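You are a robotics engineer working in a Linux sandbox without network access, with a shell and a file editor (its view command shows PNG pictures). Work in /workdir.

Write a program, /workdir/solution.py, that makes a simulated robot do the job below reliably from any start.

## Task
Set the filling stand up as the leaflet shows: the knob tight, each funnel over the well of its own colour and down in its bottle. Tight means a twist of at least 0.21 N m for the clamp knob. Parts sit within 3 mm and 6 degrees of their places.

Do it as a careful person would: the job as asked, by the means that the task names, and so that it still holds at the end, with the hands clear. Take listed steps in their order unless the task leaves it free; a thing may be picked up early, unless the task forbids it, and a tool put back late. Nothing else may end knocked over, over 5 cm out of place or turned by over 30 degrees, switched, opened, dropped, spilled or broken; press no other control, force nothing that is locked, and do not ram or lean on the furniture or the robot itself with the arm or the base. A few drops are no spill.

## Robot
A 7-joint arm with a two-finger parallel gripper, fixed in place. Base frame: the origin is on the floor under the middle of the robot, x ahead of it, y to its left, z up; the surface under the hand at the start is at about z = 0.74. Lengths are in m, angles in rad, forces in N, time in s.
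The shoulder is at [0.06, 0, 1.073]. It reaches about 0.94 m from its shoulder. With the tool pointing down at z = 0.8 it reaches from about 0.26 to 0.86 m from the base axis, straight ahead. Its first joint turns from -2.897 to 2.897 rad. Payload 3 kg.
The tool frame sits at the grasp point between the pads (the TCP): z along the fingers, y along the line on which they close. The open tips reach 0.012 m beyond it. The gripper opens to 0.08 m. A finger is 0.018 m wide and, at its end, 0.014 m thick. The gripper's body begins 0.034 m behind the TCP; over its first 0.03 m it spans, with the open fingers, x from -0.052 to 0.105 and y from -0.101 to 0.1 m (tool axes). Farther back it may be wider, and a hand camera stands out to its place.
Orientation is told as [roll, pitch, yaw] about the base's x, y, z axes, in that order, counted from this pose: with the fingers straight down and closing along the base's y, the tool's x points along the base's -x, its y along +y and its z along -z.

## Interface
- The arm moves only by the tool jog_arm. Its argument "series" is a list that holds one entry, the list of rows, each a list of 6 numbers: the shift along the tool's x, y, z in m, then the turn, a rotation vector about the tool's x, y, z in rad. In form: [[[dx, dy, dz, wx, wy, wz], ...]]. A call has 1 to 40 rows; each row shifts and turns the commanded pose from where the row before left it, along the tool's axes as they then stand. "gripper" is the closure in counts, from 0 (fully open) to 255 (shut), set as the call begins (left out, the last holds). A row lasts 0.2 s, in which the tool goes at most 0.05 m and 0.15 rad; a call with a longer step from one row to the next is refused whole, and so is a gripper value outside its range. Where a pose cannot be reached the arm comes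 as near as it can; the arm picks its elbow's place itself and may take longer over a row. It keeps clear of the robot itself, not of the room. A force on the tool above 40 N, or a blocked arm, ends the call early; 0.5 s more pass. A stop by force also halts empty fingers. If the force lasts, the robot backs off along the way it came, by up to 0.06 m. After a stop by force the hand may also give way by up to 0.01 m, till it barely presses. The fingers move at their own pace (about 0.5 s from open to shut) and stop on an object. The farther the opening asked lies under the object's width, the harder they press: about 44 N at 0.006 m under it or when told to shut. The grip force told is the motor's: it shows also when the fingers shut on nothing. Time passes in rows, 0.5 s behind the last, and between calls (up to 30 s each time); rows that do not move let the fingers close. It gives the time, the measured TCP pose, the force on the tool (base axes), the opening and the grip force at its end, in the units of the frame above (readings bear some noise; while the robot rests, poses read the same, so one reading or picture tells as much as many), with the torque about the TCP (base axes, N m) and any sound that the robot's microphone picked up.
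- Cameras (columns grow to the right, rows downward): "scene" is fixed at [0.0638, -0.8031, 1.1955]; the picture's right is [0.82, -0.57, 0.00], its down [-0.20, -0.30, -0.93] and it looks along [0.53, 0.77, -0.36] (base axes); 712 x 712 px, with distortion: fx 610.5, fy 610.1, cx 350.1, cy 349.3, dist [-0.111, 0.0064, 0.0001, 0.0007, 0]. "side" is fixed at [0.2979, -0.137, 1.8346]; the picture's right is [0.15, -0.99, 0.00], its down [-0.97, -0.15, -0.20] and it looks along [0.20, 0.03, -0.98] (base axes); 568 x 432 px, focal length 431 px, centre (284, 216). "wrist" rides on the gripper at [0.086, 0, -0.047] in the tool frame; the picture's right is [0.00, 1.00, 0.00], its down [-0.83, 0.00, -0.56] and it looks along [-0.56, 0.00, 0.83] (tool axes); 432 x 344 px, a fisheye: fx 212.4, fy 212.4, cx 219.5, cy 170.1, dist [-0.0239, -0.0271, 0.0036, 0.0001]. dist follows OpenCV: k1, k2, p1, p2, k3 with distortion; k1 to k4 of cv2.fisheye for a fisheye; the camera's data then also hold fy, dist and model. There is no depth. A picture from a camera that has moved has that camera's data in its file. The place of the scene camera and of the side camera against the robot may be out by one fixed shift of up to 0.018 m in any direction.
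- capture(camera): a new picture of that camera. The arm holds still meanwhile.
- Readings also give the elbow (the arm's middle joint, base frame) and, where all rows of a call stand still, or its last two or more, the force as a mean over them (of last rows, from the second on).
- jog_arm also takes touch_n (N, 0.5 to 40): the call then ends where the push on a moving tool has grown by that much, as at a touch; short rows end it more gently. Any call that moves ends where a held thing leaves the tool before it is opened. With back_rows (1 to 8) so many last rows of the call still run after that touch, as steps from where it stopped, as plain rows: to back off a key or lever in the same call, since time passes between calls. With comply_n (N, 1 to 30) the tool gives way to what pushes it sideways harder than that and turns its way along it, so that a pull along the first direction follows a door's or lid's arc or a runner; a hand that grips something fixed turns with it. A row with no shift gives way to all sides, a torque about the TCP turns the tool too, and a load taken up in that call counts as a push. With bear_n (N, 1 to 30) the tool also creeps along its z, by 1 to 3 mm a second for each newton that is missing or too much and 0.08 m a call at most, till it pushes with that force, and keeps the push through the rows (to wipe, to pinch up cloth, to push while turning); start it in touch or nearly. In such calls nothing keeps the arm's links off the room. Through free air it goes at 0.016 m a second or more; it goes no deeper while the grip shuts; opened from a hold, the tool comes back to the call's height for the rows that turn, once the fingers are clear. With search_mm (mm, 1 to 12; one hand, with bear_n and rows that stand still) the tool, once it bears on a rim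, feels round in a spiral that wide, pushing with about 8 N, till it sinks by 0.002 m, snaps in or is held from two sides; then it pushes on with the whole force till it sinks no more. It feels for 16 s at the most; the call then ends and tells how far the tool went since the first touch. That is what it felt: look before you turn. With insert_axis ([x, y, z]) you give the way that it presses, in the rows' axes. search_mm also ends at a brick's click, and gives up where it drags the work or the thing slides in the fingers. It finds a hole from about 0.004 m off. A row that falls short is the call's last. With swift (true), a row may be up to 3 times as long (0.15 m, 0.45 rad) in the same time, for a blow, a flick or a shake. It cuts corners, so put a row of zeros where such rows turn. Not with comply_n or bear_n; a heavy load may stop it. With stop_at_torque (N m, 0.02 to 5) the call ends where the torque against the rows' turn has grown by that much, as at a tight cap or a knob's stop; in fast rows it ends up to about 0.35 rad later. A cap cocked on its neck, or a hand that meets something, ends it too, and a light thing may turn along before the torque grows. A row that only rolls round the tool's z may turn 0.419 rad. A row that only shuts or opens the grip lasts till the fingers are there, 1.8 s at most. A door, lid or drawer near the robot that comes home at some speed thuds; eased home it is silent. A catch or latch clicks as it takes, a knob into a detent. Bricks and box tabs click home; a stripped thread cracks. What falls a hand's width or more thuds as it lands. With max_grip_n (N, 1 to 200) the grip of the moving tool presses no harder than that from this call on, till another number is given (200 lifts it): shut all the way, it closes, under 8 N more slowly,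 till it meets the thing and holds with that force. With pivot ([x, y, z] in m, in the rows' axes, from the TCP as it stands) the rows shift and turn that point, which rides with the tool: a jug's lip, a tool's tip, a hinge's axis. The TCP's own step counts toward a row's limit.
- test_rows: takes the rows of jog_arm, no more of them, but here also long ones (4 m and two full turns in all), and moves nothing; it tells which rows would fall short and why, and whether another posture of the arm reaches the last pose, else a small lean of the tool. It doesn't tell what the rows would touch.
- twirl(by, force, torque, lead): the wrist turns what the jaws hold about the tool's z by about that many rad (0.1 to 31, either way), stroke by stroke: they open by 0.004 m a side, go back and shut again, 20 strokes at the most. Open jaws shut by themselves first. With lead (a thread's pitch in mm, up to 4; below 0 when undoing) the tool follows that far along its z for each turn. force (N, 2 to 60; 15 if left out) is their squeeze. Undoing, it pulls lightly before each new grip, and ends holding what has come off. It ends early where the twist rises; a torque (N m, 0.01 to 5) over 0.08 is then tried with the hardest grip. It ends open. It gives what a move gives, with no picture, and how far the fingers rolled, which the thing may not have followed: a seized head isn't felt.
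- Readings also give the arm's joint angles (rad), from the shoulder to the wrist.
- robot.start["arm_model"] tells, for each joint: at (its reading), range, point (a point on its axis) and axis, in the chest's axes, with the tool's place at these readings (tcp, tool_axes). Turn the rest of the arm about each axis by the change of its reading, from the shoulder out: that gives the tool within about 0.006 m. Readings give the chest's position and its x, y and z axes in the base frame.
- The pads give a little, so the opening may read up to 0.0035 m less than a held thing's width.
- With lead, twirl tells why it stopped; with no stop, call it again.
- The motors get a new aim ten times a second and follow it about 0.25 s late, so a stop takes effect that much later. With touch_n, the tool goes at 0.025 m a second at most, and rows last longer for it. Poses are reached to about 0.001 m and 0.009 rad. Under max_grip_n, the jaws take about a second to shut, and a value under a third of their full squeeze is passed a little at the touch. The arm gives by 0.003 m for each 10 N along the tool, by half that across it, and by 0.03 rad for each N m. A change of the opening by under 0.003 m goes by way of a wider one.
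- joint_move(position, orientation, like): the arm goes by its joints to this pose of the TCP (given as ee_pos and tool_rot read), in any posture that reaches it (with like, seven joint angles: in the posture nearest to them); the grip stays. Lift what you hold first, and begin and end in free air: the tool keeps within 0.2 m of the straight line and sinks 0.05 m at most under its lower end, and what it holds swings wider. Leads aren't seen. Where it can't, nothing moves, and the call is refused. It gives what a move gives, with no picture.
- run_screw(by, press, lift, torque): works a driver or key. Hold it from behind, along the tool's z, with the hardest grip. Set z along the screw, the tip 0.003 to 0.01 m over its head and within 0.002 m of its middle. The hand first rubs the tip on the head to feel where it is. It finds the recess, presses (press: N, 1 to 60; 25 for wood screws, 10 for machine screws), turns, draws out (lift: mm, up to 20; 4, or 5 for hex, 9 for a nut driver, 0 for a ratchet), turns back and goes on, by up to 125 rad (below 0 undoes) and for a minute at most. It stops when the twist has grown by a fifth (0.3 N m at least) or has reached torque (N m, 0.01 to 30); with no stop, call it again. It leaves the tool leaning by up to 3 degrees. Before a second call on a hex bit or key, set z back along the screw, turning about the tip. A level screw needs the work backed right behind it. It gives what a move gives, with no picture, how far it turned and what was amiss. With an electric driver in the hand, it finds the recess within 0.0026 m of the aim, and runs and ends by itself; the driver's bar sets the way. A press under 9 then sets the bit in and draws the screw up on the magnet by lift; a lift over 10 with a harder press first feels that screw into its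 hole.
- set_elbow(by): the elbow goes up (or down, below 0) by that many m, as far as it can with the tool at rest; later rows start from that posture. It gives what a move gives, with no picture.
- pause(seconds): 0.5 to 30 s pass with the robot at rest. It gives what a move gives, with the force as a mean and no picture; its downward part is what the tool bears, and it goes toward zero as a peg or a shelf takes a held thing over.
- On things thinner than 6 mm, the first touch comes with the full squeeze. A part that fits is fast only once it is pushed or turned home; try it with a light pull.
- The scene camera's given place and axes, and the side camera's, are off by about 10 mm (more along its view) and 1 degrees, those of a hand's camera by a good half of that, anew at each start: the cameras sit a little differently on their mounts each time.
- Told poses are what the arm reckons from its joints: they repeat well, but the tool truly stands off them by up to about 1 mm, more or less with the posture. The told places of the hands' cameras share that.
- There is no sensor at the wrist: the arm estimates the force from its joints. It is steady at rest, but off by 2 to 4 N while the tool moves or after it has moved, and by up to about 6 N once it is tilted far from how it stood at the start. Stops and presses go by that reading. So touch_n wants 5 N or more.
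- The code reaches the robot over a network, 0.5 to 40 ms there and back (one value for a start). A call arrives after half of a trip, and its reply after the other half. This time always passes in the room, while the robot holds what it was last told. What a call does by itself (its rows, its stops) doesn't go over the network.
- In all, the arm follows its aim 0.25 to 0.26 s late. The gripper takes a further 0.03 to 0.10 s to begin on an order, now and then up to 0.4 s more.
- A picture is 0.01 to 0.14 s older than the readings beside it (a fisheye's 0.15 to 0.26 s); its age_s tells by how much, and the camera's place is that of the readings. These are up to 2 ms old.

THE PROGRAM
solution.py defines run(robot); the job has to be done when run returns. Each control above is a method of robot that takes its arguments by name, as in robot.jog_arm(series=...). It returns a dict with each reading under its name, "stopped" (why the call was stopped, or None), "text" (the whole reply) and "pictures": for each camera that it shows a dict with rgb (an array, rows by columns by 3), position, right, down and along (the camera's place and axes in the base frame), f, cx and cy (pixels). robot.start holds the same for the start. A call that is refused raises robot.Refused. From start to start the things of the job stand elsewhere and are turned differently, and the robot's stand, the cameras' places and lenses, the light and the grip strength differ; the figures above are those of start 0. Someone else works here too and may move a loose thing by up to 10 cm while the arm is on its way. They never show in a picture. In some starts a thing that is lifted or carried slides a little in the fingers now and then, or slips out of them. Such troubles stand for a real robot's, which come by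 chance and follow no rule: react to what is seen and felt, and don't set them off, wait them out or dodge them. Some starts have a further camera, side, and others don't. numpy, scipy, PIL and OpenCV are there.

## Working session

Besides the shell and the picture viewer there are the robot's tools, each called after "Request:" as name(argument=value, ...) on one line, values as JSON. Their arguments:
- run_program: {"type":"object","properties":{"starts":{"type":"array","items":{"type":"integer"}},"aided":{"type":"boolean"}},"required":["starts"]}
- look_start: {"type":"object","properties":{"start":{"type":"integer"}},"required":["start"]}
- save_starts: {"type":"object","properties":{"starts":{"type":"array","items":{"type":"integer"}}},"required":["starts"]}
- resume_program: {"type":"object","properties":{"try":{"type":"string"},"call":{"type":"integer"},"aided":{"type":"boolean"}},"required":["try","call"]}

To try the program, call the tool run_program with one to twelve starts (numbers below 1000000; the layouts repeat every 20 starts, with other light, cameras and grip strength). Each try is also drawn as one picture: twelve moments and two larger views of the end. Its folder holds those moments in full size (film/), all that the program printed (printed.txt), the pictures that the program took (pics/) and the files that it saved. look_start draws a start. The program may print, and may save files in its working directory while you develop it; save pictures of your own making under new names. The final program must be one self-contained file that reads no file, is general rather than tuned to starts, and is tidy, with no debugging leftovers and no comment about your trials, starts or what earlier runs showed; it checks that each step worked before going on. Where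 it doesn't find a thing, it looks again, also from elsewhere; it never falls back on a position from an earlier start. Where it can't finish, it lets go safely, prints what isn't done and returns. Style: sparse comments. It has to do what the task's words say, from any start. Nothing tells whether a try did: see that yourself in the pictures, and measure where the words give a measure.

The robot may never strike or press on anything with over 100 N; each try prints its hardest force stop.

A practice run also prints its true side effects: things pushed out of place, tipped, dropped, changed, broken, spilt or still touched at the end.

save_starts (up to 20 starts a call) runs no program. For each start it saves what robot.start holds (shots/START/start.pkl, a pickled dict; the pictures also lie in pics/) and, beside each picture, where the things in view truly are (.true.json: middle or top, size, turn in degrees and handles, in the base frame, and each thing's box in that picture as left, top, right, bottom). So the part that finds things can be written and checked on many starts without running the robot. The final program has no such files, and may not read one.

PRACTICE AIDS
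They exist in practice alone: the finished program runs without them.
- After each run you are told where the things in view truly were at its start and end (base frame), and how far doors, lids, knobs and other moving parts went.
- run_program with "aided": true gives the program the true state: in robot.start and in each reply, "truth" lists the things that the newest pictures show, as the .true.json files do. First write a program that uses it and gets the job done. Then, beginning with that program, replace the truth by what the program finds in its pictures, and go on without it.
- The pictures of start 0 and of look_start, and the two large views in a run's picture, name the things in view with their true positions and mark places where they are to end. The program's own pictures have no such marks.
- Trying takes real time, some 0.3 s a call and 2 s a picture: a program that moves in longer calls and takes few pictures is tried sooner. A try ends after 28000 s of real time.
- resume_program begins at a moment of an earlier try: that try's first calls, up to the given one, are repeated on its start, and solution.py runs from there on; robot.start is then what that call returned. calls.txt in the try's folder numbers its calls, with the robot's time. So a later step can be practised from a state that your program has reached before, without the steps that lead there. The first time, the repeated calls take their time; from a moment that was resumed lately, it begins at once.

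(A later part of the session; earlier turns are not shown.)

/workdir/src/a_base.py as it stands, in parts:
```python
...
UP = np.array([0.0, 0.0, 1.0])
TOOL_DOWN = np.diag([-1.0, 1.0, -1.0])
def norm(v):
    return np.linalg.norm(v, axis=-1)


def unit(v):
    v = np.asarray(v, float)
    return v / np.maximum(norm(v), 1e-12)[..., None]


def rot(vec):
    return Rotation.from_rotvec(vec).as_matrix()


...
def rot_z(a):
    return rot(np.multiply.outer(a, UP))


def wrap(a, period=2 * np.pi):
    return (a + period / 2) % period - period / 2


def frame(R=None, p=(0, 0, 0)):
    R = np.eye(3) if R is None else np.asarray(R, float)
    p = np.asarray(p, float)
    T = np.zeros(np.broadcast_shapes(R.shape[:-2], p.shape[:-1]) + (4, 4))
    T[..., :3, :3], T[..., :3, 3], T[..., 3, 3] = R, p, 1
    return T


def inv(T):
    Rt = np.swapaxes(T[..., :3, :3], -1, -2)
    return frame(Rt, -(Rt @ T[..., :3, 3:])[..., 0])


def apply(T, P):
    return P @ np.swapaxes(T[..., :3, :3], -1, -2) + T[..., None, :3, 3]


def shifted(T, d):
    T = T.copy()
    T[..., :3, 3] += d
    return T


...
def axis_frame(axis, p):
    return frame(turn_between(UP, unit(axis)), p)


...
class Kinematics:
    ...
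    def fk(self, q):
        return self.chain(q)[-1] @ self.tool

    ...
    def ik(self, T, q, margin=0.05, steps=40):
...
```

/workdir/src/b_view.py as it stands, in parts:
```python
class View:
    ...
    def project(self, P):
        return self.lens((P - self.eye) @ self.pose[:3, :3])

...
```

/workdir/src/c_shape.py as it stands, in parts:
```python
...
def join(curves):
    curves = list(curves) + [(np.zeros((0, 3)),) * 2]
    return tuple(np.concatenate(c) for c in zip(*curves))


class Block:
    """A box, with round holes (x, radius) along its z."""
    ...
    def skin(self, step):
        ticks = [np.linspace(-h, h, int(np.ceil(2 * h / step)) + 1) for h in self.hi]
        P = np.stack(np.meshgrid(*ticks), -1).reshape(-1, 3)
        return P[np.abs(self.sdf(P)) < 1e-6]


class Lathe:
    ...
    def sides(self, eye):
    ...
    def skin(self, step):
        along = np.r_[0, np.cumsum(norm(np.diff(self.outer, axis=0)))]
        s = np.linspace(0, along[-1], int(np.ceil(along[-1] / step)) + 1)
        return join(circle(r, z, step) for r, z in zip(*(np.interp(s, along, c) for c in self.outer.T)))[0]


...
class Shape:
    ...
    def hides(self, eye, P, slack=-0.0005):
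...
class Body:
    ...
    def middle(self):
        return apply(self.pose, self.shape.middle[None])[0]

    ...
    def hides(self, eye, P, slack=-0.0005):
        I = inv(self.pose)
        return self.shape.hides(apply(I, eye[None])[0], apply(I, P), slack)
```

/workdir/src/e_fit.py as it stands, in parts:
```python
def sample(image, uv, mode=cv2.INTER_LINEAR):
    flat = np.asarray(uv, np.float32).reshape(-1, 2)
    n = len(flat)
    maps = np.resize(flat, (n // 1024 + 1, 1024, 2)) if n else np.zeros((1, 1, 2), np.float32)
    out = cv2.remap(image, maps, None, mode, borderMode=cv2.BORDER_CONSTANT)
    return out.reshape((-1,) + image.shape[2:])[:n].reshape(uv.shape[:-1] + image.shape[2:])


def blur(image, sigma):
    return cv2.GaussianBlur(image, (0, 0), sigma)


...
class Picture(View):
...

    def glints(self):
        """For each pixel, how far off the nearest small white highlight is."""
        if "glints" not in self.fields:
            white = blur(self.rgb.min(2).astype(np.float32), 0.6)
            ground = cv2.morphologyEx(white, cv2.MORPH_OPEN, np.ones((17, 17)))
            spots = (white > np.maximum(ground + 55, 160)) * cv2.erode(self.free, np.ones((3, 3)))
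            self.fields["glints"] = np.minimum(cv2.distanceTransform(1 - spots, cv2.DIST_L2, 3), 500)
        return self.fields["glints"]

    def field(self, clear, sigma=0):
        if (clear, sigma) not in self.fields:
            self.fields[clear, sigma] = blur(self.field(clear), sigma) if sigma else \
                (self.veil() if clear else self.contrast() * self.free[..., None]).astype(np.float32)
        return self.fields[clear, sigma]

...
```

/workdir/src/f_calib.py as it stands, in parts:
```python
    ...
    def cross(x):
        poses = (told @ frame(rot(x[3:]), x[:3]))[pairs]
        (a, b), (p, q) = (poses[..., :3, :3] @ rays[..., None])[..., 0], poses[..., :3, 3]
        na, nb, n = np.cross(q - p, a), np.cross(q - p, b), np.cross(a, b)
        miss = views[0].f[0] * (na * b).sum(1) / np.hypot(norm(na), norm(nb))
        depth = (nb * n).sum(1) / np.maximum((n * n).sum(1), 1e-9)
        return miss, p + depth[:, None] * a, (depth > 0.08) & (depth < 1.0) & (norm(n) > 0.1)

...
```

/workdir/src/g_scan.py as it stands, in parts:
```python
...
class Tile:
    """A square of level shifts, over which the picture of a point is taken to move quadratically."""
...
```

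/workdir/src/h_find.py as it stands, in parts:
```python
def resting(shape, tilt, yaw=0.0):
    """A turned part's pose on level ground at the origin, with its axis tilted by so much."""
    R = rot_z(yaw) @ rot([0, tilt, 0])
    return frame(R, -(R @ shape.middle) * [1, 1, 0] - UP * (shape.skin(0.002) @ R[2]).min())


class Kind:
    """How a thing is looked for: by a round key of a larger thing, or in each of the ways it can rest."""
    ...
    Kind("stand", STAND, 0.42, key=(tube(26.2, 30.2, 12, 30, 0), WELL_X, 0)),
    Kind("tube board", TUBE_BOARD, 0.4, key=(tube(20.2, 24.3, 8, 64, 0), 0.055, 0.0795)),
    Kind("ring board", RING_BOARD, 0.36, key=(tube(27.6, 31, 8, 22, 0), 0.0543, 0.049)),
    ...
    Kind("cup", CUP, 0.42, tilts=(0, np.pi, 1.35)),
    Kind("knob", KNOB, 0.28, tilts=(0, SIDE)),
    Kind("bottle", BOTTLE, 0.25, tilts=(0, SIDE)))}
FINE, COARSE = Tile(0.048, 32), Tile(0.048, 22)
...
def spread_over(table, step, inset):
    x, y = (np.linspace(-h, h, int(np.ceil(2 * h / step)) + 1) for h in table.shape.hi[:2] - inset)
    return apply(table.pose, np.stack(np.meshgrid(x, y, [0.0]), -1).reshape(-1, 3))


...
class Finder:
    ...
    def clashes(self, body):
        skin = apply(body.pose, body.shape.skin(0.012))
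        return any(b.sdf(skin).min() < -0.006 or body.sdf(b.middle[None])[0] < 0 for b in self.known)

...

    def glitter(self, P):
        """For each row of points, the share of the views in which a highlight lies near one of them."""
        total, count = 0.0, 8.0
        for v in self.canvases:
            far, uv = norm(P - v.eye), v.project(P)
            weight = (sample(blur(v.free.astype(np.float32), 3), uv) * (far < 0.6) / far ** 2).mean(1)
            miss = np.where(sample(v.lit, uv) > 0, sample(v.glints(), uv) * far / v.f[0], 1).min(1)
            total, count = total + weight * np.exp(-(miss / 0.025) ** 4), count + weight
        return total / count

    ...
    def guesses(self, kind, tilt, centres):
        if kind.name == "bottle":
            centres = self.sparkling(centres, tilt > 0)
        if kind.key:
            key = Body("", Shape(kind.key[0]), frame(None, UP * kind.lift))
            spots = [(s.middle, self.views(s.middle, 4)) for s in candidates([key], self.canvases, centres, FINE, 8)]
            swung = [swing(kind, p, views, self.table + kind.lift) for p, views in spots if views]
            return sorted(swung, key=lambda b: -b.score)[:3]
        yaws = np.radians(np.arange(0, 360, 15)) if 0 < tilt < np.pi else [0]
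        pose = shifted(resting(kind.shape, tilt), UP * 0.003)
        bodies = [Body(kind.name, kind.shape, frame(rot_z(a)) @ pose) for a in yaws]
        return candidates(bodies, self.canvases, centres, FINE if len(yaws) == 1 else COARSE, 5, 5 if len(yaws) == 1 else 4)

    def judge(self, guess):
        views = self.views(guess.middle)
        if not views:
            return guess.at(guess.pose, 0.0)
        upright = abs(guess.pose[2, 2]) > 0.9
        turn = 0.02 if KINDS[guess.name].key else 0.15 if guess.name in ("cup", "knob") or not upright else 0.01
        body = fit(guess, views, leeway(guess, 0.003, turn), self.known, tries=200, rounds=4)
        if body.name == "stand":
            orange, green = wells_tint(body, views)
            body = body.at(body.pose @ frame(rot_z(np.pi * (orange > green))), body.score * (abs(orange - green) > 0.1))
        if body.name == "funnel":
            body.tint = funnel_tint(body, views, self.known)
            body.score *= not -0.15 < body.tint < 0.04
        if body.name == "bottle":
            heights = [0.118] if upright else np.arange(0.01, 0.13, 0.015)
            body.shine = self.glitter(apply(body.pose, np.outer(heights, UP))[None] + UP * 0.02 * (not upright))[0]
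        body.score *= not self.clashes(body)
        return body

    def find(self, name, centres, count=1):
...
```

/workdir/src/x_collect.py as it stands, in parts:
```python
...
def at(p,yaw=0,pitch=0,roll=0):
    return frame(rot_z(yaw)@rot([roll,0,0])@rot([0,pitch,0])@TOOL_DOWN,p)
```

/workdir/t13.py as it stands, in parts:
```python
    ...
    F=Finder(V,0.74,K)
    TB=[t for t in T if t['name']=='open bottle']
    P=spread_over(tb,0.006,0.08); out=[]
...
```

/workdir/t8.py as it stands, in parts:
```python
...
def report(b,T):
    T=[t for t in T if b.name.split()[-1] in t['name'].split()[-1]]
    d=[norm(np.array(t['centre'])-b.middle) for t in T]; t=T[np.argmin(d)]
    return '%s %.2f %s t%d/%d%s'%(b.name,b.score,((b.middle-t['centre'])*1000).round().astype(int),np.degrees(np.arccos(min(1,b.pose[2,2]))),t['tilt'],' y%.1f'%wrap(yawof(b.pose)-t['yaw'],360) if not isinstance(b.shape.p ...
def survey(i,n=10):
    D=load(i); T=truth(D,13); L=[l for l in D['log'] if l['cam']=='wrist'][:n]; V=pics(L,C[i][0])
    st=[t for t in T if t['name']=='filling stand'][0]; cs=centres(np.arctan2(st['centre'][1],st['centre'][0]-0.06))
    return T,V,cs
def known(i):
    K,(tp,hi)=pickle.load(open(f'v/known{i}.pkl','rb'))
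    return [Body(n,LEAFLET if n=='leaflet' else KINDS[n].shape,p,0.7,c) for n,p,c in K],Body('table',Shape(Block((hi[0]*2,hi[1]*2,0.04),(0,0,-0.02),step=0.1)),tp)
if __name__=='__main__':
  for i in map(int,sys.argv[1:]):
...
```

View /workdir/v/a.png

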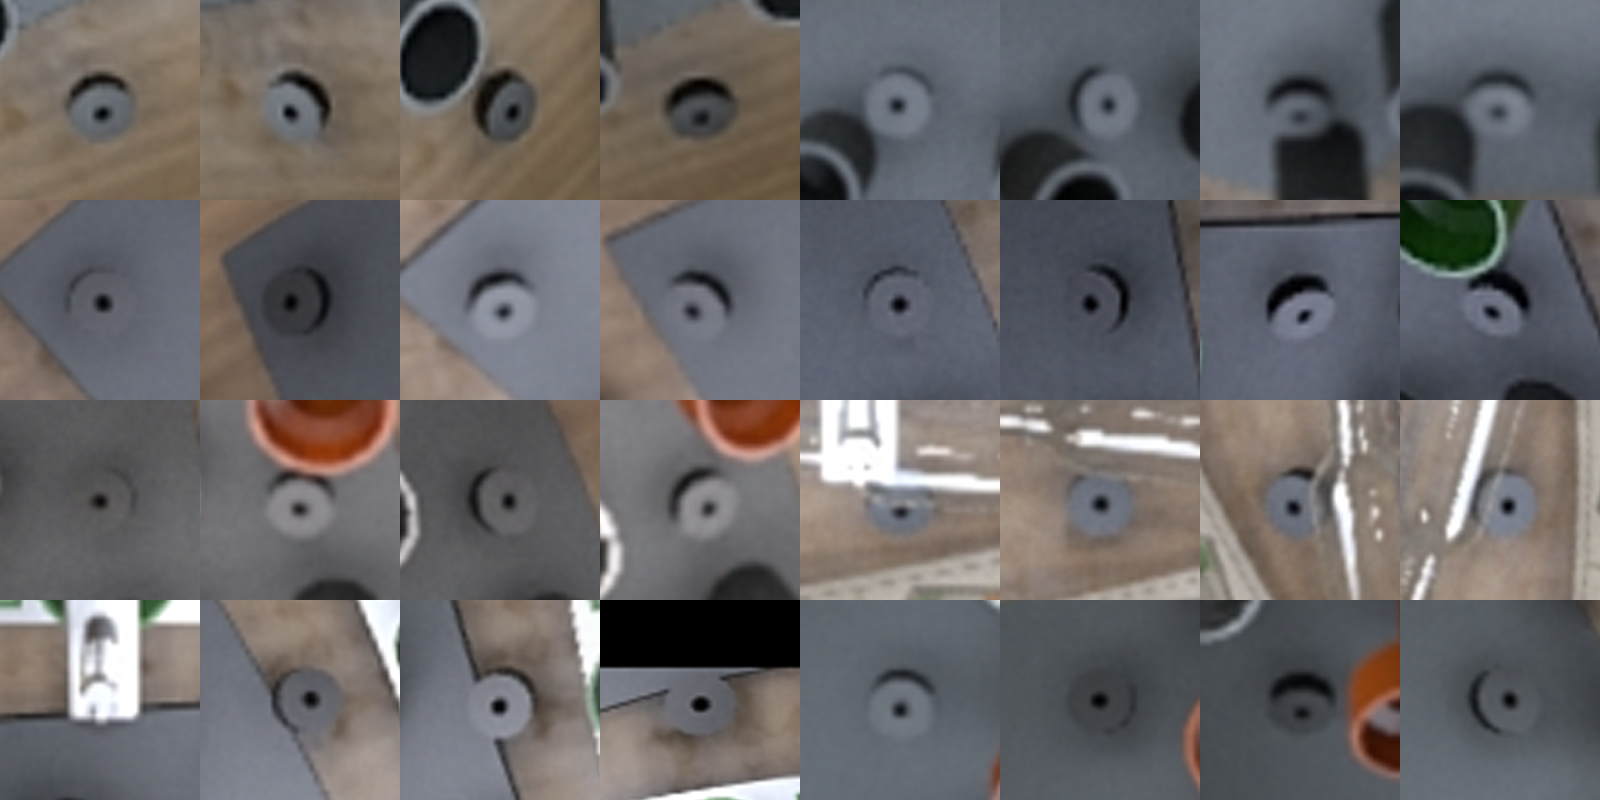

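```bash
cd /workdir && python3 - <<'EOF'
s=open('src/e_fit.py').read()
a=s.index('    def glints(self):'); b=s.index('    def field(self, clear, sigma=0):')
s=s[:a]+'''    def spots(self, bright):
        """For each pixel, how far off the nearest white highlight is, or the nearest dark dot on grey."""
        if (bright, "spots") not in self.fields:
            if bright:
                white = blur(self.rgb.min(2).astype(np.float32), 0.6)
                marked = white > np.maximum(cv2.morphologyEx(white, cv2.MORPH_OPEN, np.ones((17, 17))) + 55, 160)
            else:
                ring = (np.abs(np.hypot(*np.mgrid[-4:5, -4:5]) - 4) < 0.5).astype(np.uint8)
                grey = self.log.mean(2)
                marked = (cv2.erode(grey, ring) > grey + 0.12) & (blur(np.ptp(self.log, axis=2), 2) < 0.27)
            marked = marked * cv2.erode(self.free, np.ones((3, 3)))
            self.fields[bright, "spots"] = np.minimum(cv2.distanceTransform(1 - marked, cv2.DIST_L2, 3), 500)
        return self.fields[bright, "spots"]

'''+s[b:]
open('src/e_fit.py','w').write(s)
s=open('src/h_find.py').read()
a=s.index('    def glitter(self, P):'); b=s.index('        if kind.key:\n            key = Body')
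s=s[:a]+'''    def spotted(self, P, bright):
        """For each row of points, the share of the views that show a spot near one of them."""
        total, count = 0.0, 8.0
        for v in self.canvases:
            far, uv = norm(P - v.eye), v.project(P)
            weight = (sample(blur(v.free.astype(np.float32), 3), uv) * (far < 0.6) / far ** 2).mean(1)
            miss = np.where(sample(v.lit, uv) > 0, sample(v.spots(bright), uv) * far / v.f[0], 1).min(1)
            total, count = total + weight * np.exp(-(miss / (0.025 if bright else 0.005)) ** 4), count + weight
        return total / count

    def peaks(self, centres, height, bright):
        """The few places near the centres over which the views agree on a spot."""
        P = (centres[:, None] + Tile(0.048, 12 if bright else 20).shifts).reshape(-1, 3)
        score, found = self.spotted(P[:, None] + UP * height, bright), []
        for k in np.argsort(-score)[:600]:
            if score[k] > 0.12 and len(found) < 4 and all(norm(P[k] - p) > 0.06 for p in found):
                found.append(P[k])
        return np.reshape(found, (-1, 3))

    def guesses(self, kind, tilt, centres):
        if kind.name == "knob" and not tilt:
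            return [Body("knob", KNOB, frame(None, p + 0.004 * UP)) for p in self.peaks(centres, 0.022, False)]
        if kind.name == "bottle":
            centres = self.peaks(centres, 0.045 if tilt else 0.118, True)
            centres = (centres[:, None] + Tile(0.09, 2 if tilt else 1).shifts).reshape(-1, 3)
'''+s[b:]
a=s.index('        if body.name == "bottle":\n            heights'); b=s.index('        body.score *= not self.clashes(body)')
s=s[:a]+'''        if body.name == "bottle":
            line = apply(body.pose, np.outer([0.118] if upright else np.arange(0.01, 0.13, 0.015), UP))
            body.score += 0.3 * self.spotted(line[None] + UP * 0.02 * (not upright), True)[0]
        if body.name == "knob" and upright:
            body.score += 0.3 * self.spotted(body.middle[None, None] + 0.009 * UP, False)[0]
'''+s[b:]
s=s.replace('Kind("tube board", TUBE_BOARD, 0.4,','Kind("tube board", TUBE_BOARD, 0.36,').replace('Kind("knob", KNOB, 0.28','Kind("knob", KNOB, 0.4').replace('Kind("bottle", BOTTLE, 0.25','Kind("bottle", BOTTLE, 0.24')
open('src/h_find.py','w').write(s)
EOF
cat > t9.py <<'EOF'
from t8 import *
for i in map(int,sys.argv[1:]):
    T,V,cs=survey(i)
    K,tb=known(i); K=[b for b in K if b.name!='knob']
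    F=Finder(V,0.74,K); cs=spread_over(tb,0.094,0.1); out=[]; t=time.time()
    for name,n in (('knob',1),('bottle',2)):
        f=F.find(name,cs,n); rest=[b.score for b in F.pool if all(norm(b.middle-x.middle)>0.05 for x in f)]
        out.append(' | '.join(report(b,T) for b in f)+(' MISSING' if len(f)<n else '')+' (%.2f)'%max(rest+[0]))
    print(i,'%.0fs'%(time.time()-t),'; '.join(out),flush=True)
EOF
export OMP_NUM_THREADS=1 OPENBLAS_NUM_THREADS=1
python3 t9.py 0 1 2 3 4 5 6 7 8 9 > v/o1.txt 2>&1 &  python3 t9.py 10 11 12 13 14 15 16 17 18 19 > v/o2.txt 2>&1; wait; cat v/o1.txt v/o2.txt
```

```text
0 3s knob 0.65 [ 1 -1  3] t5/0 (0.11); bottle 0.44 [2 0 2] t0/0 | bottle 0.39 [-2 -4  4] t0/0 (0.17)
1 5s knob 0.65 [-1 -1  2] t7/0 (0.11); bottle 0.45 [-36   4   4] t89/90 | bottle 0.30 [0 5 5] t0/0 (0.40)
2 2s knob 0.84 [-1 -1  2] t1/0 (0.08); bottle 0.57 [-1 -1  5] t0/0 | bottle 0.50 [ 0 -2  2] t0/0 (0.10)
3 5s knob 0.68 [0 2 0] t8/0 (0.07); bottle 0.38 [-2  3 -3] t0/0 MISSING (0.21)
4 3s knob 0.61 [1 1 2] t1/0 (0.11); bottle 0.57 [ 1 -1  3] t0/0 | bottle 0.45 [2 2 1] t0/0 (0.08)
5 2s knob 0.54 [ 1 -1  2] t8/0 (0.00); bottle 0.49 [-1  0  4] t0/0 | bottle 0.47 [1 0 0] t0/0 (0.13)
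6 4s knob 0.79 [-1  0  0] t3/0 (0.12); bottle 0.50 [ 0 -1  2] t0/0 | bottle 0.36 [ 1 -1  5] t0/0 (0.13)
7 6s knob 0.58 [3 0 0] t13/0 (0.00); bottle 0.36 [ 0 -1 -1] t1/0 | bottle 0.52 [ 0 -1  3] t91/90 (0.29)
8 5s knob 0.60 [ 2 -1  0] t11/0 (0.00); bottle 0.53 [3 0 3] t89/90 | bottle 0.31 [1 2 2] t0/0 (0.35)
9 5s knob 0.79 [ 1  0 -1] t2/0 (0.00); bottle 0.46 [ 0 -4  3] t84/82 | bottle 0.32 [ 0 -1  3] t1/0 (0.30)
10 6s knob 0.89 [0 0 1] t2/0 (0.00); bottle 0.61 [ 1 -2  3] t0/0 | bottle 0.33 [ 1  0 -1] t0/0 (0.17)
11 5s knob 0.51 [ 0 -1  1] t6/0 (0.09); bottle 0.54 [-1  0  5] t0/0 | bottle 0.52 [-1 -1  1] t89/89 (0.34)
12 6s knob 0.68 [2 0 2] t1/0 (0.13); bottle 0.51 [1 1 6] t1/0 | bottle 0.40 [ 5 -1  3] t86/90 (0.33)
13 7s knob 0.62 [0 0 0] t0/0 (0.00); bottle 0.53 [ 0 -3  3] t0/0 | bottle 0.50 [-37  -7   2] t90/90 (0.42)
14 9s knob 0.65 [ 1 -1  0] t8/0 (0.00); bottle 0.51 [-1 -1  2] t0/0 | bottle 0.31 [0 1 0] t0/0 (0.18)
15 7s knob 0.63 [1 3 0] t7/9 (0.14); bottle 0.58 [-1  2  2] t0/0 | bottle 0.59 [0 4 1] t92/90 (0.38)
16 8s knob 0.62 [1 1 1] t5/0 (0.10); bottle 0.37 [1 5 1] t0/0 | bottle 0.54 [1 1 4] t88/90 (0.38)
17 6s knob 0.80 [ 0 -1  0] t5/0 (0.00); bottle 0.46 [ 0 -1 -1] t91/90 | bottle 0.41 [-6 -1  3] t83/90 (0.22)
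18 3s knob 0.58 [1 0 1] t6/0 (0.07); bottle 0.37 [-1 -1  5] t0/0 | bottle 0.34 [2 1 3] t0/0 (0.06)
19 7s knob 0.88 [0 0 3] t1/0 (0.08); bottle 0.55 [-1  0  7] t0/0 MISSING (0.20)
```

```bash
cd /workdir && df -h /workdir | tail -1 && cat > src/i_scene.py <<'EOF'


def balls(lo, hi, radius):
    """Balls (x, y, z, radius) that fill a box."""
    ticks = [np.linspace(a + radius, b - radius, int(np.ceil((b - a - 2 * radius) / radius / 1.3)) + 1)
             for a, b in zip(lo, hi)]
    P = np.stack(np.meshgrid(*ticks), -1).reshape(-1, 3)
    return np.c_[P, np.full(len(P), radius)]


PALM = np.vstack([balls((-22, -103, -70), (22, 103, -34), 12), balls((-32, -103, -110), (32, 103, -62), 20),
                  balls((-52, -16, -83), (-30, 16, -44), 10),
                  [(95, 0, -60, 26), (70, 0, -80, 20), (45, 0, -92, 18), (0, 0, -130, 46), (0, 0, -170, 46),
                   (0, -68, -130, 26), (0, 85, -130, 26)]]) / 1000
FINGER = np.vstack([balls((-9, 0, -9), (9, 14, 12), 4), balls((-10, 1, -20), (10, 20, -4), 7),
                    balls((-11, 1, -36), (11, 26, -16), 7),
                    [(x, y, 11, 1) for x in (-8, 8) for y in (1, 13)]]) / 1000
PROP = Shape(Block((0.36, 0.13, 0.12), (0, 0.135, 0.06), step=0.1), Block((0.42, 0.2, 0.01), (0, 0.1, 0.005), step=0.1))


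def hand_balls(opening):
    finger = FINGER + [0, opening / 2, 0, 0]
    return np.vstack([PALM, finger, finger * [1, -1, 1, 1]])


def part_balls(shape, pose):
    P = apply(pose, shape.skin(0.011))
    return np.c_[P, np.zeros(len(P))]


class Scene:
    """Everything that the arm has to keep off."""

    def __init__(self, table, column):
        self.table, self.level, self.column, self.bodies = table, table.pose[2, 3], column, []

    def named(self, name):
        return [b for b in self.bodies if b.name == name]

    def near(self, body, distance):
        return [b for b in self.bodies if b is not body and b.name != "prop" and
                b.sdf(body.middle[None])[0] < distance + body.shape.reach]

    def clearance(self, P, radius, skip=(), most=0.08):
        """The least gap between each row of balls and the room."""
        wall = self.table.shape.hi[1] - 0.02 - (P - self.table.pose[:3, 3]) @ self.table.pose[:3, 1]
        column = np.hypot(np.hypot(P[..., 0] - self.column[0], P[..., 1] - self.column[1]),
                          np.maximum(P[..., 2] - self.column[2], 0)) - 0.11
        d = np.minimum(np.minimum(P[..., 2] - self.level, wall), column)
        for body in self.bodies:
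            if body not in skip:
                Q = apply(inv(body.pose), P)
                near = np.maximum(body.shape.lo - Q, Q - body.shape.hi).max(-1) < np.minimum(radius + most, d)
                if near.any():
                    d[near] = np.minimum(d[near], body.shape.sdf(Q[near]))
        return np.minimum((d - radius).min(-1), most)

    def gap(self, tools, load, skip=(), most=0.08):
        return self.clearance(apply(tools, load[:, :3]), load[:, 3], skip, most)
EOF
cat > src/j_plan.py <<'EOF'


class Hold:
    """How a part is taken: its width there, the lowest height on it that a finger may reach, and the tool's leans."""

    def __init__(self, width, lows, leans, shifts=(0,), turns=24):
        self.width = width
        self.turns = frame(rot_z(2 * np.pi * np.arange(turns) / turns))
        self.groups = [np.array([self.grasp(low, sign * np.radians(lean), x) for low in lows for x in shifts
                                 for lean in group for sign in (1, -1)[:1 + (lean > 0)]]) for group in leans]

    @staticmethod
    def grasp(low, lean, x):
        height = low + 0.012 * abs(np.cos(lean)) + 0.009 * abs(np.sin(lean))
        return frame(rot([0, lean, 0]) @ TOOL_DOWN, (x, 0, height))


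LEANS = ((0,), (18, 35), (50, 62, 75, 90), (108, 135))
HOLDS = {"bottle": Hold(0.026, [0.131], LEANS[:3]),
         "bridge": Hold(0.052, [-0.006, 0.002], ((0,), (15, 30, 45)), shifts=(0, -0.034, 0.034), turns=2),
         "knob": Hold(0.03, [0.003], LEANS[:3]),
         "funnel": Hold(0.058, [0.055], LEANS),
         "cup": Hold(0.0546, [0.022], LEANS)}


class Stance:
    """The tool at a part, with the shifts by which it leaves and the posture at the end of them."""

    def __init__(self, cost, tool, way, q, opening):
        self.cost, self.tool, self.way, self.q, self.opening = cost, tool, way, q, opening


class Planner:
    def __init__(self, kin, scene):
        self.kin, self.scene = kin, scene
        p, a = kin.point, kin.axis
        self.links = [(3, np.linspace(p[3], p[4], 7)[:6], 0.065),
                      (4, p[4] + np.outer([-0.07, 0, 0.07], a[5]), 0.06),
                      (4, p[4] - 0.09 * a[4] + np.outer([-0.06, 0.06], a[5]), 0.055),
                      (5, kin.tool[:3, 3] - np.outer([0.207, 0.25], kin.tool[:3, 2]), 0.06)]

    def heading(self, P):
        return np.arctan2(P[..., 1] - self.kin.shoulder[1], P[..., 0] - self.kin.shoulder[0])

    def postures(self, tools):
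        q = np.tile([0, 0.3, 0, 1.9, 0, 0.9, 0.0], (len(tools), 1))
        q[:, 0] = self.heading(tools[:, :3, 3] - 0.2 * tools[:, :3, 2])
        R = np.swapaxes(self.kin.fk(q)[:, :3, :3], 1, 2) @ tools[:, :3, :3]
        middle = (self.kin.lo[6] + self.kin.hi[6]) / 2
        q[:, 6] = middle + wrap(np.arctan2(R[:, 1, 0] - R[:, 0, 1], R[:, 0, 0] + R[:, 1, 1]) - middle)
        return self.kin.ik(tools, q, margin=0.1)

    def strain(self, q):
        """Grows as joints near their limits and as the arm stretches out."""
        room = np.minimum(q - self.kin.lo, self.kin.hi - q)
        cost = 6 * (np.maximum(0.4 - room, 0) ** 2).sum(-1) + 2 * np.maximum(1.15 - q[..., 3], 0) ** 2
        return np.where(q[..., 3] > 0.68, cost, np.inf)

    def link_gap(self, q, skip=()):
        chain = self.kin.chain(q)
        P = np.concatenate([apply(chain[k], points) for k, points, _ in self.links], -2)
        radii = np.concatenate([np.full(len(points), r) for _, points, r in self.links])
        return self.scene.clearance(P, radii, skip)

    def gap(self, q, load, skip=()):
        return np.minimum(self.link_gap(q, skip), self.scene.gap(self.kin.fk(q), load, skip))

    def stances(self, part, pose, tools, ways, carried_past=()):
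        """Rates the tool poses at the part, were it lying at `pose`; None for those that cannot be used."""
        scene, there, width = self.scene, part.at(pose), HOLDS[part.name].width
        lean = np.arccos(np.clip(-tools[:, 2, 2], -1, 1))
        cost, opening = np.full(len(tools), np.inf), np.zeros(len(tools))

        def hand_gap(T, hand):
            own = (there.sdf(apply(T, hand[:, :3])) - hand[:, 3]).min(-1)
            return np.minimum(own, scene.gap(T, hand, [part], 0.02))

        for spare, price in ((0.022, 0), (0.011, 0.35)):
            hand, k = hand_balls(width + spare), np.flatnonzero((lean < 1.7) & (cost > 0.4))
            k = k[hand_gap(tools[k], hand) > 0.0015]
            tight = price + 1.6 * (1 - scene.gap(shifted(tools[k], 0.012 * UP), hand, [part], 0.015) / 0.015) ** 2
            opening[k[tight < cost[k]]] = width + spare
            cost[k] = np.minimum(cost[k], tight)
        k = np.flatnonzero(cost < np.inf)
        q, ok = self.postures(tools[k])
        strain, load = np.zeros(len(k)), part_balls(part.shape, pose)
        sunk = min(0.002, scene.gap(np.eye(4), load, [part, *carried_past]) - 0.001)
        stops = np.concatenate([0 * ways[:, :1], ways], 1)
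        for shifts in [stops[:, 0]] + [stops[:, i] * (1 - s) + stops[:, i + 1] * s
                                       for i in range(ways.shape[1]) for s in (0.33, 0.67, 1)]:
            k, q, strain = k[ok], q[ok], strain[ok]
            T = shifted(tools[k], shifts[k])
            q, ok = self.kin.ik(T, q, margin=0.08, steps=12)
            strain = np.maximum(strain, self.strain(q) + np.maximum(1 - self.link_gap(q) / 0.04, 0))
            ok &= (strain < np.inf) & (self.link_gap(q) > 0.012)
            ok &= scene.gap(frame(None, shifts[k]), load, [part, *carried_past], 0.01) > sunk
            for size in set(opening[k]):
                same = opening[k] == size
                ok[same] &= hand_gap(T[same], hand_balls(size)) > 0.0015
        found = [None] * len(tools)
        for i, posture, extra in zip(k[ok], q[ok], strain[ok]):
            found[i] = Stance(cost[i] + extra + 0.3 * lean[i] + 0.4 * lean[i] ** 2, tools[i], ways[i], posture, opening[i])
        return found

    def around(self, part, pose, grasps):
        """The grasps, turned about the part's axis in all the ways that make no odds to the part."""
        if part.name != "bridge":
            axis = pose[:3, 2]
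            x = rot_z(self.heading(pose[:3, 3]))[:, 0] if abs(axis[2]) > 0.999 else UP
            y = unit(np.cross(axis, x))
            pose = frame(np.c_[np.cross(y, axis), y, axis], pose[:3, 3])
        return (pose @ HOLDS[part.name].turns @ grasps[:, None]).reshape(-1, 4, 4)

    @staticmethod
    def best(stances, rows):
        size = len(stances) // rows
        return [min(filter(None, stances[i:i + size]), key=lambda s: s.cost, default=None)
                for i in range(0, len(stances), size)]

    def at_rest(self, part, pose, grasps):
        """For each grasp, the best stance at a part that rests freely."""
        tools = self.around(part, pose, grasps)
        back = unit(UP - tools[:, :3, 2] + 1e-6)
        ways = np.stack([0 * back + 0.02 * UP, 0.02 * UP + 0.08 * back], 1)
        return self.best(self.stances(part, pose, tools, ways), len(grasps))

    def at_seat(self, part, pose, grasps, rise, fixture):
        """For each grasp, the best stance for lowering the part into its seat from `rise` over it."""
        tools = self.around(part, pose, grasps)
        ways = np.tile(np.outer([min(0.05, rise / 2), rise], UP), (len(tools), 1, 1))
        return self.best(self.stances(part, pose, tools, ways, fixture), len(grasps))

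    def transfer(self, part, pose, goals):
        """The cheapest (cost, stance for the pick, goal's number); a goal rates the grasps at its end."""
        best = (np.inf, None, None)
        for grasps in HOLDS[part.name].groups:
            picks = self.at_rest(part, pose, grasps)
            usable = [i for i, s in enumerate(picks) if s and s.cost < best[0]]
            for number, goal in enumerate(goals if usable else ()):
                for i, place in zip(usable, goal(grasps[usable])):
                    if place:
                        cost = picks[i].cost + place.cost + 10 * abs(grasps[i, 0, 3])
                        best = min(best, (cost, picks[i], number), key=lambda b: b[0])
            if best[0] < 0.6:
                break
        return best

    def free_spots(self, part, count):
        """Roomy places on the table within easy reach."""
        P = spread_over(self.scene.table, 0.02, 0.12)
        far = norm(P[:, :2] - self.kin.shoulder[:2])
        room = np.min([b.sdf(P + 0.01 * UP) for b in self.scene.bodies if b is not part], 0)
        score, spots = np.minimum(room, 0.16) - 0.4 * np.abs(far - 0.55) - 0.04 * norm(P - part.middle), []
        for k in np.argsort(-score):
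            if room[k] > part.shape.reach + 0.01 and len(spots) < count and all(norm(P[k] - s) > 0.1 for s in spots):
                spots.append(P[k])
        return spots

    def rests(self, part, tilt, spots=2):
        yaws = np.radians(np.arange(0, 180 if part.name == "bridge" else 360, 45)) \
            if tilt or part.name == "bridge" else [0]
        return [shifted(resting(part.shape, tilt, self.heading(p) + a), p)
                for p in self.free_spots(part, spots) for a in yaws]

    def route(self, start, goal, load, skip=()):
        """Postures to go by; the room kept around the arm widens away from both ends."""
        ends = np.array([start, goal])
        tips, gaps = self.kin.fk(ends), np.minimum(self.gap(ends, load, skip), 0.02) - 0.003
        inward = -rot_z(self.heading(tips[:, :3, 3]))[:, :, 0]
        raised = [ends] + [self.kin.ik(shifted(tips, h * UP + r * inward), ends, 0.1)[0]
                           for h, r in ((0.07, 0.02), (0.15, 0.06), (0.26, 0.12))]
        routes = [[start] + [a[0]] * (a is not ends) + [b[1]] * (b is not ends) + [goal] for a in raised for b in raised]
        vias = np.random.default_rng(0).normal(ends.mean(0) - [0, 0.6, 0, 0, 0, 0, 0], 0.4, (40, 7))
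        detours = [[start, raised[i % 4][0], np.clip(via, self.kin.lo + 0.2, self.kin.hi - 0.2), raised[i % 4][1], goal]
                   for i, via in enumerate(vias)]
        known = {}

        def clear(a, b, slope, most):
            key = a.tobytes() + b.tobytes()
            if key not in known:
                q = np.linspace(a, b, int(norm((b - a) * [1, 1, 0.7, 0.7, 0.4, 0.4, 0.2]) / 0.025) + 2)
                known[key] = self.gap(q, load, skip), norm(self.kin.fk(q)[:, None, :3, 3] - tips[:, :3, 3])
            room, away = known[key]
            return (room >= np.minimum((gaps + slope * away).min(1), most)).all()

        for options, slope, most in ((routes, 0.35, 0.07), (routes, 0.1, 0.03), (detours, 0.05, 0.02)):
            for way in sorted(options, key=lambda w: (norm(np.diff(w, axis=0)) + 0.1).sum()):
                if all(clear(a, b, slope, most) for a, b in zip(way, way[1:])):
                    return way[1:]
        return None

    def outlooks(self, body, distance, count, camera, q, load, skip=(), taken=()):
        """Postures from which the camera sees the body well, from different sides."""
        angles = np.stack(np.meshgrid([0, -0.35], np.radians(np.arange(0, 360, 30)), [0, 0.3], [1, 1.3]), -1).reshape(-1, 4)
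        R = rot_z(self.heading(body.middle)) @ rot(np.outer(angles[:, 0], [0, 1, 0])) @ rot_z(angles[:, 1]) @ \
            rot(np.outer(angles[:, 2], [0, 1, 0])) @ TOOL_DOWN
        along = R @ camera[:3, 2]
        eyes = body.middle - distance * angles[:, 3:] * along
        tools = frame(R, eyes - R @ camera[:3, 3])
        postures, ok = self.postures(tools)
        cost = np.where(ok & (self.gap(postures, load, skip) > 0.03), self.strain(postures), np.inf)
        cost += 2 * (angles[:, 3] - 1) + 3 * np.maximum(along[:, 2] + 0.75, 0)
        P, others = apply(body.pose, body.shape.skin(body.shape.reach / 2.5)), self.scene.near(body, 0.1)
        for k in np.flatnonzero(cost < np.inf):
            hidden = [b.hides(eyes[k], P, -0.001) for b in others if b not in skip and not b.shape.clear]
            cost[k] += 2 * np.any(hidden, 0).mean() if hidden else 0
        chosen, taken = [], list(taken)
        for _ in range(count):
            alike = sum(2.5 * np.exp(-(norm(along - d) / 0.55) ** 2) for d in taken)
            total = cost + alike + 0.15 * norm(postures - (chosen[-1] if chosen else q))
            k = np.argmin(total)
            if total[k] < np.inf:
                chosen.append(postures[k])
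                taken.append(along[k])
        return chosen
EOF
cat > t16.py <<'EOF'
from t8 import *
SEATS={'bottle':[frame(None,(s*WELL_X,0,PLATE)) for s in (-1,1)],'bridge':[frame(None,(0,0,0.187))],'knob':[frame(None,(0,0,0.2047))],
 'funnel':[frame(None,(s*WELL_X,0,0.1465)) for s in (-1,1)],'cup':[frame(None,(s*WELL_X,0,0.2075)) for s in (-1,1)]}
def world(i):
    try: return pickle.load(open(f'v/world{i}.pkl','rb'))
    except Exception: pass
    T,V,cs=survey(i,13); K,tb=known(i); K=[b for b in K if b.name!='knob']
    F=Finder(V,0.74,K); cs=spread_over(tb,0.094,0.1); F.find('knob',cs); F.find('bottle',cs,2)
    out=[(b.name,b.pose,b.tint) for b in F.known if b.name!='bottle']
    for t in [t for t in T if t['name']=='open bottle']:
        c=np.array(t['centre'])
        if t['tilt']==0: out.append(('bottle',frame(None,c-UP*0.077),0))
        else:
            b=min([b for b in F.known if b.name=='bottle'],key=lambda b:norm(b.middle-c)); ax=b.pose[:3,2]*(1 if norm(b.middle-c)<0.02 else -1)
            ax[2]=np.cos(np.radians(t['tilt'])); ax=unit(ax); out.append(('bottle',axis_frame(ax,c-ax*0.077+UP*0.0005),0))
    for k,(n,p,c) in enumerate(out):
        if n in('funnel','cup','knob'):
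            sh=KINDS[n].shape; m=apply(p,sh.middle[None])[0]; t=min(T,key=lambda t:norm(np.array(t['centre'])-m))
            R=np.eye(3) if t['tilt']==0 else p[:3,:3]; out[k]=(n,frame(R,np.array(t['centre'])-R@sh.middle+UP*0.0004),c)
    pickle.dump(out,open(f'v/world{i}.pkl','wb')); return out
def build(i):
    kin=Kinematics(load(i)['start']); tb=known(i)[1]; sc=Scene(tb,kin.shoulder)
    sc.bodies=[Body(n,LEAFLET if n=='leaflet' else KINDS[n].shape,p,0.7,c) for n,p,c in world(i)]
    sc.bodies.append(Body('prop',PROP,sc.named('leaflet')[0].pose))
    return kin,sc,Planner(kin,sc)
if __name__=='__main__':
  for i in map(int,sys.argv[1:]):
    kin,sc,pl=build(i); st=sc.named('stand')[0]; fix=[st]; t=time.time(); s=''
    for name in ('bottle','bridge','knob','funnel','cup'):
        seats=list(SEATS[name])
        for part in sorted(sc.named(name),key=lambda b:b.pose[2,2]):
            my=seats if name!='funnel' else [SEATS[name][int(part.tint>0)]]
            goals=[lambda g,S=S: pl.at_seat(part,st.pose@S,g,max(0.06,0.235-S[2,3]),fix) for S in my]
            c,pk,n=pl.transfer(part,part.pose,goals)
            if pk is None: s+=' %s:NONE(%s)'%(name[:3],any(any(pl.at_rest(part,part.pose,g)) for g in HOLDS[name].groups)); n=0
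            else:
                G=inv(part.pose)@pk.tool
                s+=' %s:%.1f(%.1f l%d g%d%s)'%(name[:3],c,pk.cost,np.degrees(np.arccos(min(1,-pk.tool[2,2]))),np.degrees(np.arccos(min(1,-G[2,2]))),'n' if pk.opening<HOLDS[name].width+0.015 else '')
            part.pose=st.pose@my[n]; fix.append(part)
            if name=='knob': part.pose=shifted(part.pose,-0.0077*UP)
            if name!='funnel': seats.pop(n)
    print(i,'%.0fs'%(time.time()-t),s,flush=True)
EOF
export OMP_NUM_THREADS=1 OPENBLAS_NUM_THREADS=1
python3 t16.py 0 1 2 3 4 5 6 7 8 9 > v/o1.txt 2>&1 &  python3 t16.py 10 11 12 13 14 15 16 17 18 19 > v/o2.txt 2>&1; wait; cat v/o1.txt v/o2.txt
```

```text
/dev/vda        252G  2.0G   80G   3% /
0 3s  bot:0.0(0.0 l0 g0) bot:0.1(0.0 l0 g0) bri:0.0(0.0 l0 g0) kno:NONE(False) fun:0.0(0.0 l0 g0) fun:0.3(0.1 l17 g17) cup:0.2(0.2 l0 g0) cup:0.0(0.0 l0 g0)
1 4s  bot:NONE(False) bot:0.0(0.0 l0 g0) bri:0.0(0.0 l0 g0) kno:0.0(0.0 l0 g0) fun:NONE(False) fun:0.0(0.0 l0 g0) cup:0.0(0.0 l0 g0) cup:0.0(0.0 l0 g0)
2 6s  bot:0.3(0.1 l17 g17) bot:1.3(0.3 l34 g34) bri:0.0(0.0 l0 g0) kno:0.0(0.0 l0 g0) fun:NONE(False) fun:0.2(0.0 l0 g0) cup:0.0(0.0 l0 g0) cup:0.2(0.0 l0 g0)
3 4s  bot:0.3(0.1 l17 g17) bot:0.0(0.0 l0 g0) bri:0.1(0.1 l0 g0) kno:0.1(0.1 l0 g0) fun:0.3(0.1 l17 g17) fun:0.0(0.0 l0 g0) cup:0.0(0.0 l0 g0) cup:1.3(0.8 l50 g50)
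4 3s  bot:0.0(0.0 l0 g0) bot:0.0(0.0 l0 g0) bri:0.0(0.0 l0 g0) kno:NONE(False) fun:0.0(0.0 l0 g0) fun:0.9(0.6 l34 g34) cup:0.0(0.0 l0 g0) cup:0.0(0.0 l0 g0)
5 4s  bot:0.0(0.0 l0 g0) bot:0.3(0.1 l17 g17) bri:0.0(0.0 l0 g0) kno:0.0(0.0 l0 g0) fun:0.0(0.0 l0 g0) fun:0.7(0.4 l34 g34) cup:0.3(0.1 l17 g17) cup:0.0(0.0 l0 g0)
6 3s  bot:0.0(0.0 l0 g0) bot:0.2(0.2 l0 g0) bri:0.0(0.0 l0 g0) kno:0.0(0.0 l0 g0) fun:0.4(0.4 l0 g0) fun:0.0(0.0 l0 g0) cup:1.1(0.7 l33 g34) cup:0.0(0.0 l0 g0)
7 3s  bot:NONE(False) bot:0.0(0.0 l0 g0) bri:0.0(0.0 l0 g0) kno:0.3(0.3 l0 g0) fun:0.0(0.0 l0 g0) fun:0.2(0.2 l0 g0) cup:0.5(0.4 l17 g17) cup:0.6(0.5 l17 g17)
8 3s  bot:NONE(False) bot:0.2(0.0 l0 g0) bri:0.1(0.0 l0 g0) kno:0.6(0.5 l17 g17) fun:0.5(0.4 l0 g0) fun:0.0(0.0 l0 g0) cup:0.0(0.0 l0 g0) cup:0.3(0.1 l17 g17)
9 2s  bot:NONE(False) bot:0.0(0.0 l0 g0) bri:0.0(0.0 l0 g0) kno:0.0(0.0 l0 g0) fun:0.0(0.0 l0 g0) fun:0.0(0.0 l0 g0) cup:0.0(0.0 l0 g0) cup:0.0(0.0 l0 g0)
10 3s  bot:0.0(0.0 l0 g0) bot:0.0(0.0 l0 g0) bri:0.0(0.0 l0 g0) kno:0.0(0.0 l0 g0) fun:0.0(0.0 l0 g0) fun:0.0(0.0 l0 g0) cup:0.0(0.0 l0 g0) cup:0.0(0.0 l0 g0)
11 3s  bot:NONE(False) bot:0.0(0.0 l0 g0) bri:0.0(0.0 l0 g0) kno:NONE(False) fun:0.5(0.5 l0 g0) fun:0.3(0.2 l17 g17) cup:0.0(0.0 l0 g0) cup:0.0(0.0 l0 g0)
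12 4s  bot:NONE(False) bot:0.1(0.1 l0 g0) bri:0.0(0.0 l0 g0) kno:0.3(0.3 l0 g0) fun:0.3(0.3 l0 g0) fun:NONE(False) cup:0.0(0.0 l0 g0) cup:0.0(0.0 l0 g0)
13 3s  bot:NONE(False) bot:0.0(0.0 l0 g0) bri:0.0(0.0 l0 g0) kno:0.9(0.7 l17 g17) fun:0.0(0.0 l0 g0) fun:1.5(1.0 l50 g50) cup:0.0(0.0 l0 g0) cup:0.0(0.0 l0 g0)
14 3s  bot:0.0(0.0 l0 g0) bot:0.3(0.1 l17 g17) bri:0.6(0.2 l0 g0) kno:0.0(0.0 l0 g0) fun:NONE(False) fun:0.4(0.3 l17 g17) cup:0.4(0.2 l17 g18) cup:0.0(0.0 l0 g0)
15 4s  bot:1.3(0.2 l21 g75) bot:0.3(0.1 l17 g17) bri:0.0(0.0 l0 g0) kno:NONE(False) fun:0.0(0.0 l0 g0) fun:0.9(0.6 l34 g34) cup:0.0(0.0 l0 g0) cup:0.5(0.5 l0 g0)
16 4s  bot:NONE(False) bot:0.0(0.0 l0 g0) bri:0.0(0.0 l0 g0) kno:0.6(0.4 l17 g17) fun:0.3(0.1 l17 g17) fun:0.0(0.0 l0 g0) cup:0.7(0.3 l34 g34) cup:0.0(0.0 l0 g0)
17 3s  bot:NONE(False) bot:1.0(0.2 l27 g61) bri:0.0(0.0 l0 g0) kno:0.7(0.4 l34 g34) fun:0.1(0.0 l0 g0) fun:0.0(0.0 l0 g0) cup:0.1(0.1 l14 g0) cup:0.1(0.0 l0 g0)
18 3s  bot:0.0(0.0 l0 g0) bot:0.0(0.0 l0 g0) bri:0.0(0.0 l0 g0) kno:0.3(0.1 l17 g17) fun:0.4(0.4 l0 g0) fun:1.2(0.7 l50 g50) cup:0.3(0.2 l13 g17) cup:0.0(0.0 l0 g0)
19 3s  bot:0.1(0.1 l0 g0) bot:0.0(0.0 l0 g0) bri:0.0(0.0 l0 g0) kno:0.6(0.6 l0 g0) fun:NONE(False) fun:0.0(0.0 l0 g0) cup:0.2(0.0 l3 g17) cup:0.0(0.0 l0 g0)
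```

```bash
cd /workdir && cat > t17.py <<'EOF'
from t16 import *
def why(i,name,idx=0):
    kin,sc,pl=build(i)
    part=sorted(sc.named(name),key=lambda b:b.pose[2,2])[idx]
    h=pl.heading(part.middle); ax=rot_z(-h)@part.pose[:3,2]
    print(i,name,'r %.2f'%norm(part.middle[:2]-kin.shoulder[:2]),'axis(radial,tang,up)',ax.round(2),'z',part.pose[2,3].round(4),[(b.name,round(float(b.sdf(apply(part.pose,part.shape.skin(0.005))).min()),3)) for b in sc.near(part,0.04)])
    for g in HOLDS[name].groups:
        tools=pl.around(part,part.pose,g); lean=np.arccos(np.clip(-tools[:,2,2],-1,1)); tools=tools[lean<1.7]
        if not len(tools): continue
        hand=hand_balls(HOLDS[name].width+0.011)
        own=(part.sdf(apply(tools,hand[:,:3]))-hand[:,3]).min(-1); gp=sc.gap(tools,hand,[part])
        k=(own>0.0015)&(gp>0.0015)
        s='  n %d own %d scene %d both %d'%(len(tools),(own>0.0015).sum(),(gp>0.0015).sum(),k.sum())
        if k.any():
            q,ok=pl.postures(tools[k]); s+=' ik %d'%ok.sum()
            if ok.any(): s+=' q4max %.2f strainok %d link %d'%(q[ok,3].max(),(pl.strain(q[ok])<9).sum(),(pl.link_gap(q[ok])>0.012).sum())
        print(s)
if __name__=='__main__':
  for i,n in ((0,'knob'),(1,'bottle'),(1,'funnel'),(2,'funnel'),(4,'knob'),(7,'bottle'),(8,'bottle'),(9,'bottle'),(11,'bottle'),(12,'bottle'),(13,'bottle'),(14,'funnel'),(15,'knob'),(16,'bottle'),(17,'bottle'),(19,'funnel')): why(i,n)
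  why(12,'funnel',1)
EOF
python3 t17.py
```

```text
0 knob r 0.85 axis(radial,tang,up) [0. 0. 1.] z 0.7404 [('tube board', 0.04)]
  n 24 own 24 scene 2 both 2 ik 0
  n 96 own 96 scene 16 both 16 ik 0
  n 192 own 192 scene 4 both 4 ik 0
1 bottle r 0.84 axis(radial,tang,up) [ 0.9  -0.44  0.  ] z 0.7645 [('ring board', 0.003)]
  n 24 own 24 scene 0 both 0
  n 56 own 56 scene 0 both 0
  n 104 own 104 scene 6 both 6 ik 0
1 funnel r 0.85 axis(radial,tang,up) [0.82 0.48 0.29] z 0.7507 [('tube board', 0.003)]
  n 24 own 24 scene 0 both 0
  n 82 own 82 scene 3 both 3 ik 0
  n 112 own 112 scene 16 both 16 ik 0
  n 48 own 26 scene 0 both 0
2 funnel r 0.84 axis(radial,tang,up) [-0.09 -0.97  0.24] z 0.7537 [('tube board', 0.002)]
  n 24 own 24 scene 0 both 0
  n 82 own 82 scene 6 both 6 ik 0
  n 112 own 112 scene 15 both 15 ik 0
  n 48 own 26 scene 1 both 1 ik 0
4 knob r 0.69 axis(radial,tang,up) [0. 0. 1.] z 0.7404 [('stand', 0.035)]
  n 24 own 24 scene 21 both 21 ik 21 q4max 1.58 strainok 21 link 0
  n 96 own 96 scene 55 both 55 ik 51 q4max 1.94 strainok 51 link 16
  n 192 own 192 scene 2 both 2 ik 2 q4max 1.71 strainok 2 link 1
7 bottle r 0.84 axis(radial,tang,up) [ 0.59  0.81 -0.  ] z 0.7645 [('ring board', 0.009)]
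  n 24 own 24 scene 0 both 0
  n 56 own 56 scene 3 both 3 ik 0
  n 104 own 104 scene 21 both 21 ik 0
8 bottle r 0.88 axis(radial,tang,up) [ 0.93 -0.37  0.  ] z 0.7645 [('leaflet', 0.066), ('ring board', 0.004)]
  n 24 own 24 scene 0 both 0
  n 56 own 56 scene 0 both 0
  n 104 own 104 scene 6 both 6 ik 0
9 bottle r 0.72 axis(radial,tang,up) [-0.51 -0.85  0.14] z 0.7638 [('stand', 0.001), ('ring board', 0.014)]
  n 24 own 24 scene 0 both 0
  n 68 own 68 scene 0 both 0
  n 108 own 108 scene 8 both 8 ik 6 q4max 1.52 strainok 6 link 0
11 bottle r 0.68 axis(radial,tang,up) [-0.2  -0.98  0.02] z 0.7632 [('leaflet', 0.036), ('stand', 0.0), ('ring board', 0.036), ('knob', 0.002)]
  n 24 own 24 scene 0 both 0
  n 56 own 56 scene 0 both 0
  n 104 own 104 scene 0 both 0
12 bottle r 0.76 axis(radial,tang,up) [ 0.85 -0.52  0.  ] z 0.7645 [('leaflet', 0.002), ('ring board', 0.013)]
  n 24 own 24 scene 0 both 0
  n 56 own 56 scene 0 both 0
  n 104 own 104 scene 0 both 0
13 bottle r 0.86 axis(radial,tang,up) [ 0.98 -0.21 -0.  ] z 0.7645 [('ring board', 0.007)]
  n 24 own 24 scene 0 both 0
  n 56 own 56 scene 0 both 0
  n 104 own 104 scene 6 both 6 ik 0
14 funnel r 0.77 axis(radial,tang,up) [0.19 0.95 0.24] z 0.7538 [('tube board', 0.002)]
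  n 24 own 24 scene 0 both 0
  n 82 own 82 scene 3 both 3 ik 1 q4max 0.63 strainok 0 link 0
  n 112 own 112 scene 20 both 20 ik 12 q4max 1.40 strainok 12 link 6
  n 48 own 26 scene 1 both 1 ik 1 q4max 1.39 strainok 1 link 1
15 knob r 0.63 axis(radial,tang,up) [-0.02  0.23  0.97] z 0.7416 [('stand', 0.03), ('tube board', -0.004)]
  n 24 own 24 scene 0 both 0
  n 96 own 96 scene 0 both 0
  n 178 own 178 scene 0 both 0
16 bottle r 0.88 axis(radial,tang,up) [ 0.86 -0.51 -0.  ] z 0.7645 [('leaflet', 0.056), ('ring board', 0.008)]
  n 24 own 24 scene 0 both 0
  n 56 own 56 scene 0 both 0
  n 104 own 104 scene 0 both 0
17 bottle r 0.72 axis(radial,tang,up) [ 0.12 -0.99 -0.  ] z 0.7645 [('leaflet', 0.008), ('ring board', 0.012)]
  n 24 own 24 scene 0 both 0
  n 56 own 56 scene 0 both 0
  n 104 own 104 scene 0 both 0
19 funnel r 0.89 axis(radial,tang,up) [0.75 0.62 0.25] z 0.7525 [('leaflet', 0.0), ('tube board', 0.001)]
  n 24 own 24 scene 0 both 0
  n 82 own 82 scene 0 both 0
  n 112 own 112 scene 0 both 0
  n 48 own 26 scene 0 both 0
12 funnel r 0.89 axis(radial,tang,up) [0. 0. 1.] z 0.7404 [('leaflet', 0.033)]
  n 24 own 24 scene 10 both 10 ik 0
  n 96 own 96 scene 32 both 32 ik 0
  n 192 own 192 scene 33 both 33 ik 1 q4max 0.71 strainok 1 link 0
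```

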